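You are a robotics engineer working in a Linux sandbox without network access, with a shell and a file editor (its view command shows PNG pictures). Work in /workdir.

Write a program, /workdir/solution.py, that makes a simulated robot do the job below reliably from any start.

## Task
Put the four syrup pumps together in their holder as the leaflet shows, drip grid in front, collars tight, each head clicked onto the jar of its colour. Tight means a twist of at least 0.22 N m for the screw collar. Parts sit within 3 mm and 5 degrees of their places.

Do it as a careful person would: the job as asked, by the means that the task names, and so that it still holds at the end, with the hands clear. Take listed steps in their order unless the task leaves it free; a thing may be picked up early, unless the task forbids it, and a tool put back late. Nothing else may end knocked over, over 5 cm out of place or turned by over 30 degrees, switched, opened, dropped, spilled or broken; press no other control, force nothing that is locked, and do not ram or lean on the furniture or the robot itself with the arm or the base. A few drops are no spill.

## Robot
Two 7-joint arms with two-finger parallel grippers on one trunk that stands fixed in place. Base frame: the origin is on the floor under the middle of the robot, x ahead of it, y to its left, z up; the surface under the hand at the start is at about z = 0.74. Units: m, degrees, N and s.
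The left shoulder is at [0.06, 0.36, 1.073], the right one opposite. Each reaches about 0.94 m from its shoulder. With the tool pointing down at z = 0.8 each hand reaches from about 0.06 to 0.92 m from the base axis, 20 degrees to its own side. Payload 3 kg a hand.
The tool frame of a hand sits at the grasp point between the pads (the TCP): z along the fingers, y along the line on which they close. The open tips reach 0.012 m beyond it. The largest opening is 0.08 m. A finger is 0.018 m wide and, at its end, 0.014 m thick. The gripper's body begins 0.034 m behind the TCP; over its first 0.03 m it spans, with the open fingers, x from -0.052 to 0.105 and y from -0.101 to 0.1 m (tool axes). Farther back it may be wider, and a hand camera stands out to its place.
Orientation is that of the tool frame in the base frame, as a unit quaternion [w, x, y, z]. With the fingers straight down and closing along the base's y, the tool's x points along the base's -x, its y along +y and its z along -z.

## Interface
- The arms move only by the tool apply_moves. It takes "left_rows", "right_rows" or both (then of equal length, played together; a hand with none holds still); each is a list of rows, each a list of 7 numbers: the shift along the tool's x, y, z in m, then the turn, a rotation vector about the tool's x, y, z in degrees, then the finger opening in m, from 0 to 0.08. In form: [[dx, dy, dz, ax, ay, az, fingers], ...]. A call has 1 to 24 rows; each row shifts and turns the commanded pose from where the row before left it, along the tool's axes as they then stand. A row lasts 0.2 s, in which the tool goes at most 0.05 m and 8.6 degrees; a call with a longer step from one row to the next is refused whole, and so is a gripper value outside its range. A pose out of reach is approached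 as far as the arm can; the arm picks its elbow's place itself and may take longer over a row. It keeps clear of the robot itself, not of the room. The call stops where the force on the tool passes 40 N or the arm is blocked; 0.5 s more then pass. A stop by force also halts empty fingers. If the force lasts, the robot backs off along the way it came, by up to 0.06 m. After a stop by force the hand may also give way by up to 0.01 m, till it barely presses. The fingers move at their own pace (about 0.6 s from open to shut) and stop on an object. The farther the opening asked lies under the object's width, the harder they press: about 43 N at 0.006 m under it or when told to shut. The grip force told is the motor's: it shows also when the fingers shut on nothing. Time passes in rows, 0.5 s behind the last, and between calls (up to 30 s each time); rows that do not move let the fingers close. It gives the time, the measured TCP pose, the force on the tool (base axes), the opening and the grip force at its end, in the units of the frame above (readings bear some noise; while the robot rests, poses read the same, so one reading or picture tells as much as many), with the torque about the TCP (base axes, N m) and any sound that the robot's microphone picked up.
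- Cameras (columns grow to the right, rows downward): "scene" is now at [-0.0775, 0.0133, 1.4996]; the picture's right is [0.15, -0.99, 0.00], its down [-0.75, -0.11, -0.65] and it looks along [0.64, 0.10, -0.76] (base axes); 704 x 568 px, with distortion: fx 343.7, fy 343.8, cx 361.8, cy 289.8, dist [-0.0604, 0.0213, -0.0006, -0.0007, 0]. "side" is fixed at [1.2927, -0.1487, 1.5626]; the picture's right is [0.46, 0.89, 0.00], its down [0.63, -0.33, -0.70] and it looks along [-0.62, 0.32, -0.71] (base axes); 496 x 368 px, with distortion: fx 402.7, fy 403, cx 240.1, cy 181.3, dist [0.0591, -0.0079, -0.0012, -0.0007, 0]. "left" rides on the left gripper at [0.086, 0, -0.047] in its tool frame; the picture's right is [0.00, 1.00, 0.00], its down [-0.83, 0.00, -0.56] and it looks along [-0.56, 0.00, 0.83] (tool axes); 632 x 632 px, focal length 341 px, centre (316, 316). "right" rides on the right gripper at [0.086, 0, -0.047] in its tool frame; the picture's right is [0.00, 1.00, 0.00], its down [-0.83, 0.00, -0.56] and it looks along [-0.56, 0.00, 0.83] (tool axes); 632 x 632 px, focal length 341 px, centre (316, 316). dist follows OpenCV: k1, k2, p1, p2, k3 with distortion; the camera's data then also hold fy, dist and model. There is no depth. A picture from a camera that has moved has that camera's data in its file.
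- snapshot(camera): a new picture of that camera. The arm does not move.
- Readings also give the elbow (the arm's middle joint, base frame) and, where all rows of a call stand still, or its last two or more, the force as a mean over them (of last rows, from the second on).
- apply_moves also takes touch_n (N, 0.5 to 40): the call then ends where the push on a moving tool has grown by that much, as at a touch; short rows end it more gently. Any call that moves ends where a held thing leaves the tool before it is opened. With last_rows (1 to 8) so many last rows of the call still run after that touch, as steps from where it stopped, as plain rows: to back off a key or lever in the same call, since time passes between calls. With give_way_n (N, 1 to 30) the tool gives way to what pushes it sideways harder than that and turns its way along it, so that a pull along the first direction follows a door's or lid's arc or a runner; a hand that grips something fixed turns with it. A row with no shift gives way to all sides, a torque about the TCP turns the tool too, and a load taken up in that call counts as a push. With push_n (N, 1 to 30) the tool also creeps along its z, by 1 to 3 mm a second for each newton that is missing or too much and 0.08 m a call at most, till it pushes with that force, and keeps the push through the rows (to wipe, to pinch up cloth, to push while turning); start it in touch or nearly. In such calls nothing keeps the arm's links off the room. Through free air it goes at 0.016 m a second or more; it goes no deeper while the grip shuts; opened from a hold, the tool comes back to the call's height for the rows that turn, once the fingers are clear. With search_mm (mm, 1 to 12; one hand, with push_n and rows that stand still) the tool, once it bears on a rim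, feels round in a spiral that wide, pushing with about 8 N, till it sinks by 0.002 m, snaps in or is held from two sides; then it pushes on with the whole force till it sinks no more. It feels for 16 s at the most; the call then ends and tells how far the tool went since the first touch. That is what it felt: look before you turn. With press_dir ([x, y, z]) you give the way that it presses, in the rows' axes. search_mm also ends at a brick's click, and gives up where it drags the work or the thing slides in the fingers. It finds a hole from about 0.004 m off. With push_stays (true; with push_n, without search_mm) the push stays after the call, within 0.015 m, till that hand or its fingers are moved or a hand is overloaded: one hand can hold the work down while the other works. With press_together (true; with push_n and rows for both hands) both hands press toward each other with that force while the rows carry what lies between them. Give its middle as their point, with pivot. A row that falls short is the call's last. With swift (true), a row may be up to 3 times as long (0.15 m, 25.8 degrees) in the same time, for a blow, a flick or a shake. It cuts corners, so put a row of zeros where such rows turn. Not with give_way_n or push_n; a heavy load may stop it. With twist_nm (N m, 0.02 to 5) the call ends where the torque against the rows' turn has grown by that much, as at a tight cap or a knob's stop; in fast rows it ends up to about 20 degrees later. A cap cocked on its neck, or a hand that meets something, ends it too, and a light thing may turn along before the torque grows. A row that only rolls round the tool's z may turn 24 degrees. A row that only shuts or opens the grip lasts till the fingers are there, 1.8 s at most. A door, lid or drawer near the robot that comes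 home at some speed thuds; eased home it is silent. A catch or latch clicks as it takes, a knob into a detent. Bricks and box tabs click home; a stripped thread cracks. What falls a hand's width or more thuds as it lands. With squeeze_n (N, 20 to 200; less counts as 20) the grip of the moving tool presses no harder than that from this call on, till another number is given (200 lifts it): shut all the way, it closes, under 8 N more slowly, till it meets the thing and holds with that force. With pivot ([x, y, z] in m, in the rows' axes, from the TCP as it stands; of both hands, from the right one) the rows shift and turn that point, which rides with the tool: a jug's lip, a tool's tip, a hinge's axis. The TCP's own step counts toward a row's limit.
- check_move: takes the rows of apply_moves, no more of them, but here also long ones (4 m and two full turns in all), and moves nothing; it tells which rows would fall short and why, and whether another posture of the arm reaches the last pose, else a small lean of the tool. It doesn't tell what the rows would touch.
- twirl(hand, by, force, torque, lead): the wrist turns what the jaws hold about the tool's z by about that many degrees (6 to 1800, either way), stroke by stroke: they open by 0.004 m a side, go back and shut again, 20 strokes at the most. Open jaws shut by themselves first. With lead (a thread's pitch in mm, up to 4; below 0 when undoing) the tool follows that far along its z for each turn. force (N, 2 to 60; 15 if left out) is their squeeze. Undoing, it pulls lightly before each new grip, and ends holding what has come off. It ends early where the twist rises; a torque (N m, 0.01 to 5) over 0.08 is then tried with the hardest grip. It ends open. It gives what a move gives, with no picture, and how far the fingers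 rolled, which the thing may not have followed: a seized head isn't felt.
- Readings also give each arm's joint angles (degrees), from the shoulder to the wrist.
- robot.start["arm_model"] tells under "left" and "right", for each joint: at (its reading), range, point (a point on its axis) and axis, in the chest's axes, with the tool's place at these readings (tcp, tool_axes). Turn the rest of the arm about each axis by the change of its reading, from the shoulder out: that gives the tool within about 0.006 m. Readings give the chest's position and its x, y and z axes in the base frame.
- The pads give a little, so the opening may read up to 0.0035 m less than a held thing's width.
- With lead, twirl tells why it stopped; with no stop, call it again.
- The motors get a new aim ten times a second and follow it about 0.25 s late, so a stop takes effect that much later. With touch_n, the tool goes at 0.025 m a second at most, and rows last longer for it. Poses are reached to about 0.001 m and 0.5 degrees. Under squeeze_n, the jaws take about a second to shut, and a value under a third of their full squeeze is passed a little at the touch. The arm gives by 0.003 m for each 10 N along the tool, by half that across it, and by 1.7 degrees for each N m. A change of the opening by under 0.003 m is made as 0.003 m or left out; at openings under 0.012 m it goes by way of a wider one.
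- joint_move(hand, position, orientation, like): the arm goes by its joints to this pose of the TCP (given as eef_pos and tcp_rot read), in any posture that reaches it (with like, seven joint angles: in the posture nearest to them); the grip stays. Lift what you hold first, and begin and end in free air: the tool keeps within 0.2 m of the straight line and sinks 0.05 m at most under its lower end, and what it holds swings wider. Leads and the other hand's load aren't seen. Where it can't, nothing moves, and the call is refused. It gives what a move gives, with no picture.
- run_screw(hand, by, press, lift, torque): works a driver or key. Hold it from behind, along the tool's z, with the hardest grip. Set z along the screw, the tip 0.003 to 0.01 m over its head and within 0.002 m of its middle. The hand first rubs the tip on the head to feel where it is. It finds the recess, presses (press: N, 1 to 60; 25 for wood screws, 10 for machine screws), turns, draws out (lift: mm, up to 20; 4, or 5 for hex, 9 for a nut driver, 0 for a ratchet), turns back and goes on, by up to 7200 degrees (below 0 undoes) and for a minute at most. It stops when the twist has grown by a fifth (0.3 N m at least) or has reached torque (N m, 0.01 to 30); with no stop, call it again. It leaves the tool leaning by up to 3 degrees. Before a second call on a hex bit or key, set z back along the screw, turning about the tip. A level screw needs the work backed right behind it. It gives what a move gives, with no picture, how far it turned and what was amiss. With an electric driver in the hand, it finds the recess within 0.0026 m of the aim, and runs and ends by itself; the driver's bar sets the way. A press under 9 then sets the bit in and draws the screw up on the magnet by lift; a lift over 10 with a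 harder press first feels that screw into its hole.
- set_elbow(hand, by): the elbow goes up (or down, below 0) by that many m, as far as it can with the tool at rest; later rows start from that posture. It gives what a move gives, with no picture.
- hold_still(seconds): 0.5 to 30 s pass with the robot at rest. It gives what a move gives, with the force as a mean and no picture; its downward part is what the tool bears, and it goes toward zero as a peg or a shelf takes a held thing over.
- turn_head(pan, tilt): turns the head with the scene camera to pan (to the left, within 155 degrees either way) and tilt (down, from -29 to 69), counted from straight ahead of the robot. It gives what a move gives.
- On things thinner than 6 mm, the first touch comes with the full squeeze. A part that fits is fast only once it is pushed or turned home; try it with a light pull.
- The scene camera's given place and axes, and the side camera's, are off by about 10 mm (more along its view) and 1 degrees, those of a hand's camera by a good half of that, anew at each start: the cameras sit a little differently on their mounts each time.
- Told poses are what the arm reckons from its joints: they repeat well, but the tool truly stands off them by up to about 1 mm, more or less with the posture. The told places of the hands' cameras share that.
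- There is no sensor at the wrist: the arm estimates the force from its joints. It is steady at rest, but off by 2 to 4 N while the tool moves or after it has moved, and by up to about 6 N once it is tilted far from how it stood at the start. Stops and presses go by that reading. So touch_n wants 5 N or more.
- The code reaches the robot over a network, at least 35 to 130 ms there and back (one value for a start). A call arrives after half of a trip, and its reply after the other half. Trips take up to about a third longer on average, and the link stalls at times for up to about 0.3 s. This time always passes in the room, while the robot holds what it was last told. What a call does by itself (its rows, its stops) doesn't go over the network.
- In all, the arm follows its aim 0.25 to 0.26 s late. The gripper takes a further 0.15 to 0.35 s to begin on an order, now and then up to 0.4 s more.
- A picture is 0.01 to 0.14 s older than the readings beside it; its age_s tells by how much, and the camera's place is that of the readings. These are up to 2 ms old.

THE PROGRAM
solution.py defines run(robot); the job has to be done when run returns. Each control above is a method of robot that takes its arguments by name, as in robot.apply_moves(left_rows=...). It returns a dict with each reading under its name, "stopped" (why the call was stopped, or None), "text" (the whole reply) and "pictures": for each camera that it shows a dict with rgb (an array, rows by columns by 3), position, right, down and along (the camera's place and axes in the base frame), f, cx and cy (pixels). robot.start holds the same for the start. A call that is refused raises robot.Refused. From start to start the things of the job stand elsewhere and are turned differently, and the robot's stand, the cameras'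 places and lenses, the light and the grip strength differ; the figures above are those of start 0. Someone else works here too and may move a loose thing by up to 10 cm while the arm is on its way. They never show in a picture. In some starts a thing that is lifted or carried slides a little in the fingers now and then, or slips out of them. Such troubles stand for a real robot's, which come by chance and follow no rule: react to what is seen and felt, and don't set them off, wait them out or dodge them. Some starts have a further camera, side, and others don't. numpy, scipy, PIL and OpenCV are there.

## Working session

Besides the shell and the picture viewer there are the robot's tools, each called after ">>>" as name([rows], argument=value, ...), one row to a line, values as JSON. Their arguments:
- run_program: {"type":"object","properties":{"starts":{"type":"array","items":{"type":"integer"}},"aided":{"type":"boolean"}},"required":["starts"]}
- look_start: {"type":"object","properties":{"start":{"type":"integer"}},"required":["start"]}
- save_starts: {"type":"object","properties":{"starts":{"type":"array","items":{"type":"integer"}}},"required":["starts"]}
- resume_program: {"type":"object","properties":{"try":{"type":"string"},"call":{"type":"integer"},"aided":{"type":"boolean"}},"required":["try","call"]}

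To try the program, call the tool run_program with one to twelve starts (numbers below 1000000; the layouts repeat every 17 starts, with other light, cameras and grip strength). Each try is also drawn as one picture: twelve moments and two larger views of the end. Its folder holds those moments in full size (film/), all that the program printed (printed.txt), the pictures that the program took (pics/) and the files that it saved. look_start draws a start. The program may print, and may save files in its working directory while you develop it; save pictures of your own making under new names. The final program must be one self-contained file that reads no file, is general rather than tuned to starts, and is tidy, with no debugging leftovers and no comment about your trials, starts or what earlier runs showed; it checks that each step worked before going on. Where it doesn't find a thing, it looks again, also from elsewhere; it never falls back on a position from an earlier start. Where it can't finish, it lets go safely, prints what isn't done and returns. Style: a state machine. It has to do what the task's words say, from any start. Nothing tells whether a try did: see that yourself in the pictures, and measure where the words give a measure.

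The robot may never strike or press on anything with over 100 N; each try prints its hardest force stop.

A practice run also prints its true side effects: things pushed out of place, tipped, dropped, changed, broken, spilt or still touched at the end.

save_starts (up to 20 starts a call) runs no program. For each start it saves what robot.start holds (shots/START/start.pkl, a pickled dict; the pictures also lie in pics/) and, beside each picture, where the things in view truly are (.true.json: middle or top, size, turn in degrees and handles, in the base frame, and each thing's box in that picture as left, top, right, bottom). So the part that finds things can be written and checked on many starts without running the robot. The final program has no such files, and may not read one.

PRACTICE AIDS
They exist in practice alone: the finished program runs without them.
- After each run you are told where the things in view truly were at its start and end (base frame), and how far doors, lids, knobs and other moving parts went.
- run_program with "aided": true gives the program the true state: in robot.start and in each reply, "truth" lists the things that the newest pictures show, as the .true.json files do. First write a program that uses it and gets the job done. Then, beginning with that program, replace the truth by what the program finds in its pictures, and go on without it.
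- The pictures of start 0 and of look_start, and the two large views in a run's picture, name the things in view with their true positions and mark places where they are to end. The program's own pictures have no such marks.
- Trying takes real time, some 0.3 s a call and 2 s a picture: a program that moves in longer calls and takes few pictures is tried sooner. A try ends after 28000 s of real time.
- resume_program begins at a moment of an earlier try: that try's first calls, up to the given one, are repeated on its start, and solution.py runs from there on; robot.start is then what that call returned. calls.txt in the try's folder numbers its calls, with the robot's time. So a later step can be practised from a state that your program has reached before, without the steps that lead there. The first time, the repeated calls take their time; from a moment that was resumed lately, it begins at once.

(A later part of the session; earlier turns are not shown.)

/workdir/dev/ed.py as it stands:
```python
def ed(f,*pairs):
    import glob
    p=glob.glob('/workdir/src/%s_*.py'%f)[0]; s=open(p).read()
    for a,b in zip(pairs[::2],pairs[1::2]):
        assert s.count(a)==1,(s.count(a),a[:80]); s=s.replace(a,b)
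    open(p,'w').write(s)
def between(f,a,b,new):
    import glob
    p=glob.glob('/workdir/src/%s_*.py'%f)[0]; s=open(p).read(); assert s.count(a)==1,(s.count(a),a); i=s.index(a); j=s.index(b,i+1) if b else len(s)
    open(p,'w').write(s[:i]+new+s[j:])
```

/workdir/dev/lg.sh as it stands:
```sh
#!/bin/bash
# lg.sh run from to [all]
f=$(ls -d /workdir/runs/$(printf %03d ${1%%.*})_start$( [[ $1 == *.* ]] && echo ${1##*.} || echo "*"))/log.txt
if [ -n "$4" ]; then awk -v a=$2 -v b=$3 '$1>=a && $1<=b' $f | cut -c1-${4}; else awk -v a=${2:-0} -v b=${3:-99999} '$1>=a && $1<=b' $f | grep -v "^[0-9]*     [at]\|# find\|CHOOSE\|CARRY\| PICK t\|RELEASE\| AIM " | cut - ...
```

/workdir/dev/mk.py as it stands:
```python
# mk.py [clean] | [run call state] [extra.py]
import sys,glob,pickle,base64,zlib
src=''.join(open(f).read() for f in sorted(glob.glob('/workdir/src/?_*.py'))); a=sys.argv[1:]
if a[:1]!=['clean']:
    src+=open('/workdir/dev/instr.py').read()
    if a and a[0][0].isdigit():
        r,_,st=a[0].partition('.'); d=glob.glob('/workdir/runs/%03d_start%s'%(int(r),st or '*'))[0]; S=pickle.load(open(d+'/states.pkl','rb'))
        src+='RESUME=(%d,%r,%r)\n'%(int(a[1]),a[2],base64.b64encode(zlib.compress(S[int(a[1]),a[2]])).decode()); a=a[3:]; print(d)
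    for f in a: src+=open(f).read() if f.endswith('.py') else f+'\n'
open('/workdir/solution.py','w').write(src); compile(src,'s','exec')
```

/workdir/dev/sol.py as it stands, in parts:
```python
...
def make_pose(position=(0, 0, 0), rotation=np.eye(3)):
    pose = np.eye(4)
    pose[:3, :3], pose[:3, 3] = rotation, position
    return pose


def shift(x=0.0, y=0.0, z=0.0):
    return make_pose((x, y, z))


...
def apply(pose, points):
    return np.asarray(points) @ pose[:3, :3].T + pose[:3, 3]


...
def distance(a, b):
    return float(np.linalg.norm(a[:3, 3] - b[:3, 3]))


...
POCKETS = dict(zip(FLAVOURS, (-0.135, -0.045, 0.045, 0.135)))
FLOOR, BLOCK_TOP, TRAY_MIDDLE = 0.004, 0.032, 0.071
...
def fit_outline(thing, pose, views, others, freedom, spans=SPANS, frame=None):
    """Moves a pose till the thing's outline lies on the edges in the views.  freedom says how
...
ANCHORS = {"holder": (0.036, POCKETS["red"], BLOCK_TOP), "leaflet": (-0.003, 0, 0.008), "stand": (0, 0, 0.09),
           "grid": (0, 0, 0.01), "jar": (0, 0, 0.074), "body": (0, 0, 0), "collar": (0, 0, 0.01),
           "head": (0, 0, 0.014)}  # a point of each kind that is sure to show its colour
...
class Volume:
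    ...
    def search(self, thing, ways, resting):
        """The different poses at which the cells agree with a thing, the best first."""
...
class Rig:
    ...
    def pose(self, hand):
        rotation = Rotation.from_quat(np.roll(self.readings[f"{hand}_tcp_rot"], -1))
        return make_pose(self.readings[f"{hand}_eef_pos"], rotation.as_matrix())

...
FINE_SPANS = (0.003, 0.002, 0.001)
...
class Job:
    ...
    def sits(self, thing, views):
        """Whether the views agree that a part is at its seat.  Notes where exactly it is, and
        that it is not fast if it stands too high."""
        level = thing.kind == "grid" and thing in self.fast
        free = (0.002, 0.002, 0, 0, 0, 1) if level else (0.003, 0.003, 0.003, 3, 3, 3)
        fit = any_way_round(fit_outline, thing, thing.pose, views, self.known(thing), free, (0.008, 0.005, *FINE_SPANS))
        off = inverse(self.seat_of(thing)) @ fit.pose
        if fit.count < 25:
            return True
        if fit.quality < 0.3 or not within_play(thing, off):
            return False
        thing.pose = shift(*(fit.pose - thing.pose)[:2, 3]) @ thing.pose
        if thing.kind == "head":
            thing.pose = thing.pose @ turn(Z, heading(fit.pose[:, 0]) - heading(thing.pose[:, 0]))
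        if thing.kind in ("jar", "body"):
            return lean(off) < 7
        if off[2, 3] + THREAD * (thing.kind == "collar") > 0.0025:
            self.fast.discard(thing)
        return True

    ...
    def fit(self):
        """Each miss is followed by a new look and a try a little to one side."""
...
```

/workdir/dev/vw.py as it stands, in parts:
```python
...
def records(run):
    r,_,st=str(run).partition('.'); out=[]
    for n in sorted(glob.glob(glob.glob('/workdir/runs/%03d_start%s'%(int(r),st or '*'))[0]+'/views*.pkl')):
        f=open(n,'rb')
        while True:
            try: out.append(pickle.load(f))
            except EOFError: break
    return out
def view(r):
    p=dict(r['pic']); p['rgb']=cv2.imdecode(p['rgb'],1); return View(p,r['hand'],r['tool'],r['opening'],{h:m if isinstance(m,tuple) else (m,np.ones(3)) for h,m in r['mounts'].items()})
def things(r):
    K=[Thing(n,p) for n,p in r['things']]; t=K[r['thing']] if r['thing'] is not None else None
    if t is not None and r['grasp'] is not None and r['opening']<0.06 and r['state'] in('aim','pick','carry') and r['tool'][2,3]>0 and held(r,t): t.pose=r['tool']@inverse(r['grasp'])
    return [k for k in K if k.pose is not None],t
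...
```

```bash
cd /workdir/dev; ./lg.sh 47.80 367 470 135 | grep -v "# find" | awk '{ if ($2=="apply") {sub(/\[[-0-9, ]*\] *(stopped.*)?$/, (/stopped/?"STOP":""))}; print }' | head -80; ./lg.sh 47.73 165 190 125 | head -30
```

```text
367   # sits body q1.00 n50 [ 0.3 -0.8 -0.5] [ 0.4  0.2 -0.1] 
367 CHOOSE t621
367   plan PICK right body [ 0.661 -0.356  0.76 ] lean8 c0.1 [ 0.  0. 51.] skew0 yellow c2.8 cpu0
367 PICK t621 right body
368     apply r 18  [0.6613, -0.3564, 0.8898] [1.2, 0.6, -0.3] 0.0258 
370   # sight body q0.92 n175 [-0.2  0.6 -0.3] [-0.1  0.  -0. ] 
371     apply r 24 T8 [0.6621, -0.3554, 0.7949] [1.4, 1.0, 1.1] 0.0258 
372     apply r 1 T8 [0.6623, -0.3554, 0.7907] [1.4, -0.3, 1.0] 0.0258 
374   # sight body q0.94 n99 [ 0.7  0.2 -0.3] [-0.2 -0.1 -0.1] 
375     apply r 8 T8 [0.6616, -0.3556, 0.7596] [0.9, 0.9, 3.0] 0.0258 
376     apply r 1  [0.6615, -0.3558, 0.7597] [0.9, 0.8, 3.1] 0.011 
377     apply r 5  [0.6613, -0.3559, 0.7898] [0.0, 1.6, -1.6] 0.011 
379   # check_load body q1.00 n12 [-0.  -0.  -0.7] [-0.5  0.6  0. ] 
379   # check_load body q1.00 n13 [-0.2 -0.2 -1. ] [-0.9  1.   0. ] 
379 CARRY t640 right body
380     apply r 10  [0.6611, -0.3571, 1.0163] [0.8, 1.2, -0.4] 0.011 
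381     apply r 15  [0.6579, -0.0841, 1.0173] [-0.2, -3.3, 1.8] 0.011 
382     apply r 15  [0.6542, 0.1885, 1.0181] [1.4, -2.4, 0.3] 0.011 
383     apply r 3  [0.6551, 0.1905, 0.9919] [1.4, 0.1, 2.1] 0.011 
383 AIM t651 right body
384     apply r 2  [0.655, 0.1906, 0.9919] [1.3, 0.0, 2.0] 0.011 
386   # check_load body q1.00 n11 [ 0.9 -0.  -0. ] [-0.  -0.7 -0. ] 
386   # check_load body q1.00 n11 [ 1.  -0.  -0.1] [-0.  -0.8 -0. ] 
386   # aim yellow jar q1.00 n9 [0.4 0.  0. ] [0. 0. 0.] 
386 FIT t653 right body
387     apply r 24 T6 [0.6559, 0.1904, 0.9247] [1.3, -0.9, 0.8] 0.011 
388     apply r 9 T6 [0.6564, 0.1902, 0.8994] [1.5, -0.7, 2.3] 0.011 
389     apply r 14 T7 [0.6544, 0.1909, 0.889] [1.4, 0.7, 2.2] 0.011 STOP
390     apply r 12  [0.6553, 0.1901, 0.9919] [1.6, -0.2, -0.1] 0.0108 
390 AIM t667 right body
391     apply r 2  [0.6554, 0.1901, 0.9919] [1.9, -0.6, -0.6] 0.0108 
393   # check_load body q0.55 n11 [ 0.2 -0.  -0. ] [-0.  -0.1  0. ] 
393   # check_load body q1.00 n14 [ 0.8 -0.  -1.4] [-0.  -1.8  0. ] 
393   # aim yellow jar q1.00 n10 [0.1 0.  0. ] [0. 0. 0.] 
393 FIT t669 right body
394     apply r 24 T6 [0.6551, 0.1901, 0.9243] [2.6, -0.6, 2.4] 0.0108 
395     apply r 9 T6 [0.6553, 0.1908, 0.8987] [1.9, -0.8, 2.3] 0.0108 
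396     apply r 14 T7 [0.654, 0.1904, 0.8928] [1.8, 1.4, 2.2] 0.0108 STOP
397     apply r 12  [0.6542, 0.19, 0.9911] [1.8, -0.7, -0.2] 0.0108 
397 AIM t683 right body
398     apply r 2  [0.6552, 0.1901, 0.9913] [1.2, 0.1, 0.1] 0.0108 
400   # check_load body q0.60 n10 [ 0.6 -0.   0. ] [-0.  -0.4  0. ] 
400   # check_load body q0.93 n14 [ 1.2 -0.  -1.8] [-0. -2.  0.] 
400   # aim yellow jar q1.00 n9 [-0.1 -0.   0. ] [0. 0. 0.] 
400 FIT t685 right body
401     apply r 24 T6 [0.6571, 0.19, 0.924] [0.4, -0.4, 3.3] 0.0108 
402     apply r 9 T6 [0.6573, 0.1904, 0.8981] [2.4, -0.9, 3.7] 0.0108 
403     apply r 14 T7 [0.6559, 0.1906, 0.8926] [1.2, 0.5, 2.4] 0.0108 STOP
404     apply r 12  [0.657, 0.1905, 0.9909] [2.0, -0.1, -0.5] 0.0108 
404 AIM t698 right body
405     apply r 2  [0.6551, 0.1902, 0.9921] [3.0, 0.0, 0.6] 0.0108 
407   # check_load body q0.55 n11 [ 0.5 -0.   0. ] [-0.  -0.3  0. ] 
407   # check_load body q0.99 n13 [ 1.  -0.  -1.7] [-0. -2.  0.] 
407   # aim yellow jar q1.00 n9 [1.4 0.  0. ] [0. 0. 0.] 
407 FIT t700 right body
408     apply r 24 T6 [0.6551, 0.1898, 0.9255] [1.9, -0.7, 2.4] 0.0108 
409     apply r 9 T6 [0.6553, 0.1895, 0.8994] [1.8, -1.7, 1.5] 0.0108 
410     apply r 14 T7 [0.6543, 0.1894, 0.8928] [1.4, -0.2, 1.2] 0.0108 STOP
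411     apply r 12  [0.6543, 0.1891, 0.991] [1.4, -0.6, -0.6] 0.0108 
411 AIM t713 right body
412     apply r 2  [0.6552, 0.1902, 0.992] [0.6, -1.2, 0.6] 0.0108 
414   # check_load body q0.60 n10 [ 0.7 -0.   0. ] [-0.  -0.5  0. ] 
414   # check_load body q0.86 n14 [ 1.4 -0.  -1.8] [-0.  -2.2  0. ] 
414   # aim yellow jar q1.00 n9 [-0.2 -0.   0. ] [0. 0. 0.] 
414 FIT t716 right body
415     apply r 24 T6 [0.6554, 0.1922, 0.9239] [1.6, -0.9, 0.9] 0.0108 
416     apply r 9 T6 [0.656, 0.1921, 0.8981] [1.3, -1.5, 2.0] 0.0108 
417     apply r 14 T7 [0.6552, 0.192, 0.8922] [2.3, -0.5, 2.1] 0.0108 STOP
418     apply r 12  [0.6553, 0.1907, 0.9913] [1.5, -1.2, -1.6] 0.0108 
418 AIM t729 right body
419     apply r 2  [0.6555, 0.1891, 0.9922] [1.5, 0.1, 0.1] 0.0108 
421   # check_load body q0.60 n10 [ 0.4 -0.  -0. ] [-0.  -0.3 -0. ] 
421   # check_load body q0.91 n14 [ 0.9 -0.  -1.6] [-0.  -1.9 -0. ] 
421   # aim yellow jar q1.00 n9 [0.7 0.  0. ] [0. 0. 0.] 
421 FIT t731 right body
422     apply r 24 T6 [0.6536, 0.1905, 0.9252] [1.8, 1.1, 2.1] 0.0108 
423     apply r 9 T6 [0.654, 0.1902, 0.899] [0.8, 0.1, 1.7] 0.0108 
424     apply r 14 T7 [0.6531, 0.191, 0.8925] [1.1, 1.0, 2.2] 0.0108 STOP
425     apply r 12  [0.6535, 0.19, 0.9916] [2.4, -0.3, -0.2] 0.0108 
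425 !!! TROUBLE the body does not go home
165   # sits grid q0.60 n84 [ 3.5 -0.7  2.8] [-1.8 -0.2 -0.4] 
165 CHOOSE t275
165   plan SETTLE right grid [0.585 0.149 0.776] lean0 c0.0 cpu0
165 SETTLE t275 right grid
166     apply l 13  [0.5806, 0.5608, 1.1293] [-1.3, 1.4, 0.2] 0.0737 [-7, 0, -14, 110, 0, 70, -21]
167     apply r 13  [0.583, -0.2046, 1.012] [-0.5, 0.6, 0.4] 0.0395 [21, 3, -4, 124, 0, 53, -74]
168     apply r 13  [0.5866, 0.1496, 0.8914] [-0.4, 1.1, 1.3] 0.0395 [34, 45, 13, 79, -11, 57, -130]
169     apply r 24 T8 [0.5843, 0.1498, 0.7956] [-1.2, -0.2, 0.8] 0.0395 [35, 54, 12, 78, -13, 49, -129]
170     apply r 1 T8 [0.5843, 0.1501, 0.7917] [-0.5, 0.1, 0.1] 0.0395 [35, 54, 12, 78, -13, 49, -129]
171     apply r 20 T6 [0.5847, 0.1503, 0.7794] [0.0, -0.1, 2.5] 0.0395 [35, 56, 12, 78, -14, 48, -129] stopped in row 17 (rig
172     apply r 24 T20 [0.5921, 0.1484, 0.7794] [-5.9, 0.3, 6.4] 0.0395 [35, 57, 12, 76, -14, 49, -129]
173     apply r 24 T20 [0.5879, 0.1527, 0.7794] [1.2, 2.3, 5.3] 0.0395 [35, 57, 12, 76, -14, 49, -129]
174     apply r 10 T20 [0.5889, 0.1513, 0.7792] [3.7, -0.4, 5.1] 0.0395 [35, 57, 12, 76, -14, 49, -129]
175     apply r 3  [0.5874, 0.1509, 0.7844] [-0.8, 0.1, 0.0] 0.0395 [35, 56, 13, 77, -14, 49, -129]
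176     apply r 3  [0.5848, 0.1493, 0.7937] [-0.3, 1.9, 0.3] 0.0395 [34, 54, 13, 78, -14, 49, -129]
177     apply r 1 T8 [0.5845, 0.1503, 0.7925] [-0.3, -0.5, 0.7] 0.0395 [34, 54, 13, 78, -14, 49, -129]
178     apply r 20 T6 [0.5846, 0.1508, 0.7796] [-0.2, -0.2, 2.0] 0.0395 [34, 56, 13, 78, -14, 48, -129] stopped in row 17 (ri
179     apply r 24 T20 [0.5905, 0.1426, 0.7793] [-5.9, -1.5, 7.8] 0.0399 [34, 56, 13, 78, -14, 48, -129]
180     apply r 24 T20 [0.5877, 0.1579, 0.7748] [-0.1, -0.2, 3.2] 0.0395 [35, 58, 13, 74, -15, 49, -128] stopped in row 20 (r
181     apply r 3  [0.5873, 0.1579, 0.7829] [-0.4, 0.5, -0.5] 0.0395 [35, 57, 13, 75, -15, 50, -128]
182     apply r 3  [0.5844, 0.1495, 0.794] [-0.6, -1.0, 0.7] 0.0395 [34, 54, 14, 78, -15, 49, -128]
183     apply r 1 T8 [0.5843, 0.1495, 0.7925] [-0.7, -0.7, 1.0] 0.0395 [34, 54, 14, 78, -15, 49, -128]
184     apply r 20 T6 [0.585, 0.1493, 0.7748] [-0.7, 0.0, 5.0] 0.0395 [34, 56, 13, 77, -15, 48, -128]
185     apply r 14  [0.5852, 0.1492, 0.8873] [0.2, 0.9, 0.2] 0.0395 [32, 46, 16, 80, -14, 57, -129]
185 CHOOSE t336
185   plan PICK left red jar [0.772 0.44  0.82 ] lean0 c0.0 [ 0.  0. 80.] skew0 red c0.1 cpu2
185 PICK t336 left red jar
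186     apply r 2  [0.5852, 0.1492, 0.8895] [0.4, 1.0, 0.7] 0.0395 [32, 45, 16, 80, -14, 57, -129]
187     apply r 13  [0.583, -0.206, 1.0093] [-0.1, -0.1, -1.1] 0.0395 [15, 4, 1, 124, 0, 53, -73]
188     apply r 13  [0.5804, -0.5599, 1.1288] [-1.3, -0.4, -0.2] 0.0395 [-5, 0, -16, 110, 0, 70, -21]
```

```bash
cd /workdir/dev; grep "yellow jar" ../runs/047_start80/log.txt | cut -c1-130 | head -24; echo; cat ../runs/04[237]_*/log.txt | grep "# sits .* jar" | python -c "
import sys,re,numpy as np
rows=[]
for l in sys.stdin:
    m=re.search(r'sits (\w+) jar q([\d.]+) n(\d+) \[(.*?)\] \[(.*?)\]',l); d=np.array(m[4].split(),float); r=np.array(m[5].split(),float)
    rows.append((m[1],float(m[2]),int(m[3]),d,r))
print(len(rows))
for r in rows:
    if abs(r[3]).max()>2.2 or r[1]<0.45: print(r)
" | head -30
```

```text
37   # find yellow jar [(0.62, 0.675, 0.41, 0.74, 0)]
164   plan PICK left yellow jar [0.676 0.41  0.82 ] lean0 c0.0 [ 0.  0. 80.] skew0 yellow c0.1 cpu1
164 PICK t297 left yellow jar
167   # sight yellow jar q0.92 n151 [-0.  -0.3  0. ] [ 0.   0.  -0.2] 
170   # sight yellow jar q0.76 n128 [0.1 0.1 0. ] [0.  0.  0.4] 
175   # check_load yellow jar q0.75 n119 [-0.1  0.1 -0.3] [-0.1  0.1  0. ] 
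175   # check_load yellow jar q0.78 n123 [-0.1  0.2 -0.9] [-0.6  0.1  0. ] 
175 CARRY t313 left yellow jar
178 AIM t319 left yellow jar
181   # check_load yellow jar q0.58 n130 [ 0.   0.3 -0.2] [ 0.1  0.  -0. ] 
181   # check_load yellow jar q0.52 n142 [ 0.   0.4 -4.8] [-0.  0. -0.] 
181 FIT t321 left yellow jar
185 RELEASE t331 left yellow jar
189   # sits yellow jar q0.86 n129 [-0.8 -0.   0.1] [-0.3 -0.2 -0.1] 
341   # sits yellow jar q0.61 n1235 [-0.8 -1.1  0.7] [-3.5  0.1 -0.6] 
386   # aim yellow jar q1.00 n9 [0.4 0.  0. ] [0. 0. 0.] 
393   # aim yellow jar q1.00 n10 [0.1 0.  0. ] [0. 0. 0.] 
400   # aim yellow jar q1.00 n9 [-0.1 -0.   0. ] [0. 0. 0.] 
407   # aim yellow jar q1.00 n9 [1.4 0.  0. ] [0. 0. 0.] 
414   # aim yellow jar q1.00 n9 [-0.2 -0.   0. ] [0. 0. 0.] 
421   # aim yellow jar q1.00 n9 [0.7 0.  0. ] [0. 0. 0.] 
470   # sits yellow jar q0.60 n1208 [-1.1  2.   0.5] [-3.6  0.7 -0.7] 
470   # find yellow jar [(0.49, 0.655, 0.194, 0.74, 0)]
489   # aim yellow jar q0.52 n46 [-0.4 -1.8  0. ] [0. 0. 0.] 

162
('purple', 0.06, 2996, array([1.9, 2.6, 0.8]), array([-0.1, -0.8, -0.7]))
('green', 0.93, 136, array([-2.6, -0.4, -0.9]), array([0.2, 0.3, 0.1]))
('green', 0.64, 1125, array([-2.6,  1.6, -0.7]), array([0. , 3.6, 0.6]))
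```

```bash
cd /workdir/dev; cat > j2.py <<'EOF'
from vw import *
rel,sur=[],[]
for run in sys.argv[1:]:
    R=records(run)
    def offs(K,t,V):
        H=K[0]; seat=H.pose@shift(0,POCKETS[t.name.split()[0]],FLOOR); start=make_pose(seat[:3,3],t.pose[:3,:3])
        f=fit_outline(t,start,V,[k for k in K if k is not t],(0.003,0.003,0.003,3,3,3),(0.008,0.005,*FINE_SPANS))
        return [1e3*apply(f.pose-seat,z*Z)[:2] for z in (0,0.052,0.08,0.1)]
    for r in R:
        if r['state']=='release':
            K,t=things(r)
            if t.kind=='jar' and t.pose[2,3]>0.742: rel.append(offs(K,t,[view(r)]))
    S=[r for r in R if r['state']=='survey'][18:]
    for i in range(0,len(S)-18,18):
        K,_=things(S[i]); V=None
        for t in K:
            if t.kind=='jar' and abs(t.pose[2,3]-0.744)<0.001:
                V=V or [view(r) for r in S[i:i+18]]; sur.append(offs(K,t,V))
for n,a in (('release',rel),('survey',sur)):
    a=np.array(a); print(n,len(a),'rms',np.sqrt((a**2).mean((0,2))).round(2),'max',abs(a).max((0,2)).round(1))
EOF
python j2.py 47.70 47.71 47.72 47.75 47.76 47.77 47.80 47.81
```

```text
release 32 rms [0.81 0.84 0.89 0.94] max [2.4 1.9 1.9 2. ]
survey 40 rms [2.   0.88 0.97 1.36] max [5.7 2.5 2.2 3.3]
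```

```bash
cd /workdir/dev; cat > j3.py <<'EOF'
from vw import *
rel,sur=[],[]
for run in sys.argv[1:]:
    R=records(run)
    def offs(K,t,V):
        H=K[0]; seat=min((H.pose@shift(0,y,0.093) for y in POCKETS.values()),key=lambda p:distance(p,t.pose)); start=make_pose(seat[:3,3],t.pose[:3,:3])
        f=fit_outline(t,start,V,[k for k in K if k is not t],(0.003,0.003,0.003,3,3,3),(0.008,0.005,*FINE_SPANS))
        return [1e3*apply(f.pose-seat,z*Z)[:2] for z in (-0.008,0,0.02,0.035,0.05)]
    for r in R:
        if r['state']=='release':
            K,t=things(r)
            if t.kind=='body' and t.pose[2,3]>0.83: rel.append(offs(K,t,[view(r)]))
    S=[r for r in R if r['state']=='survey'][18:]
    for i in range(0,len(S)-18,18):
        K,_=things(S[i]); V=None
        for t in K:
            if t.kind=='body' and abs(t.pose[2,3]-0.833)<0.001 and not any(k.kind=='collar' and distance(k.pose,t.pose)<0.03 for k in K):
                V=V or [view(r) for r in S[i:i+18]]; sur.append(offs(K,t,V))
for n,a in (('release',rel),('survey',sur)):
    a=np.array(a); print(n,len(a),'rms',np.sqrt((a**2).mean((0,2))).round(2),'max',abs(a).max((0,2)).round(1))
EOF
python j3.py 47.70 47.71 47.72 47.75 47.76 47.77 47.80 47.81
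```

```text
release 32 rms [0.87 0.89 0.97 1.03 1.09] max [2.3 2.3 2.2 2.4 2.6]
survey 12 rms [1.1  1.11 1.13 1.14 1.16] max [1.9 1.9 1.9 2.  2. ]
```

```bash
cd /workdir/dev; cat > /tmp/e.py <<'EOF'
from ed import *
ed('g','''        thing.pose = shift(*(fit.pose - thing.pose)[:2, 3]) @ thing.pose
''','''        thing.pose = shift(*apply(fit.pose - thing.pose, ANCHORS[thing.kind])[:2]) @ thing.pose
''')
EOF
PYTHONPATH=. python /tmp/e.py; python unused.py; awk 'length>120' ../src/*.py; python mk.py; python smoke.py; cp -r ../src src_run048
```

```text
unused: []
undefined: set()
pick: the body is no longer where it was
smoke ok
37   plan PICK right body [ 0.838 -0.002  0.778] lean22 c2.1 [ 6. -0. -6.] skew0 None c2.6 cpu2
43 !!! TROUBLE the body is no longer where it was
```

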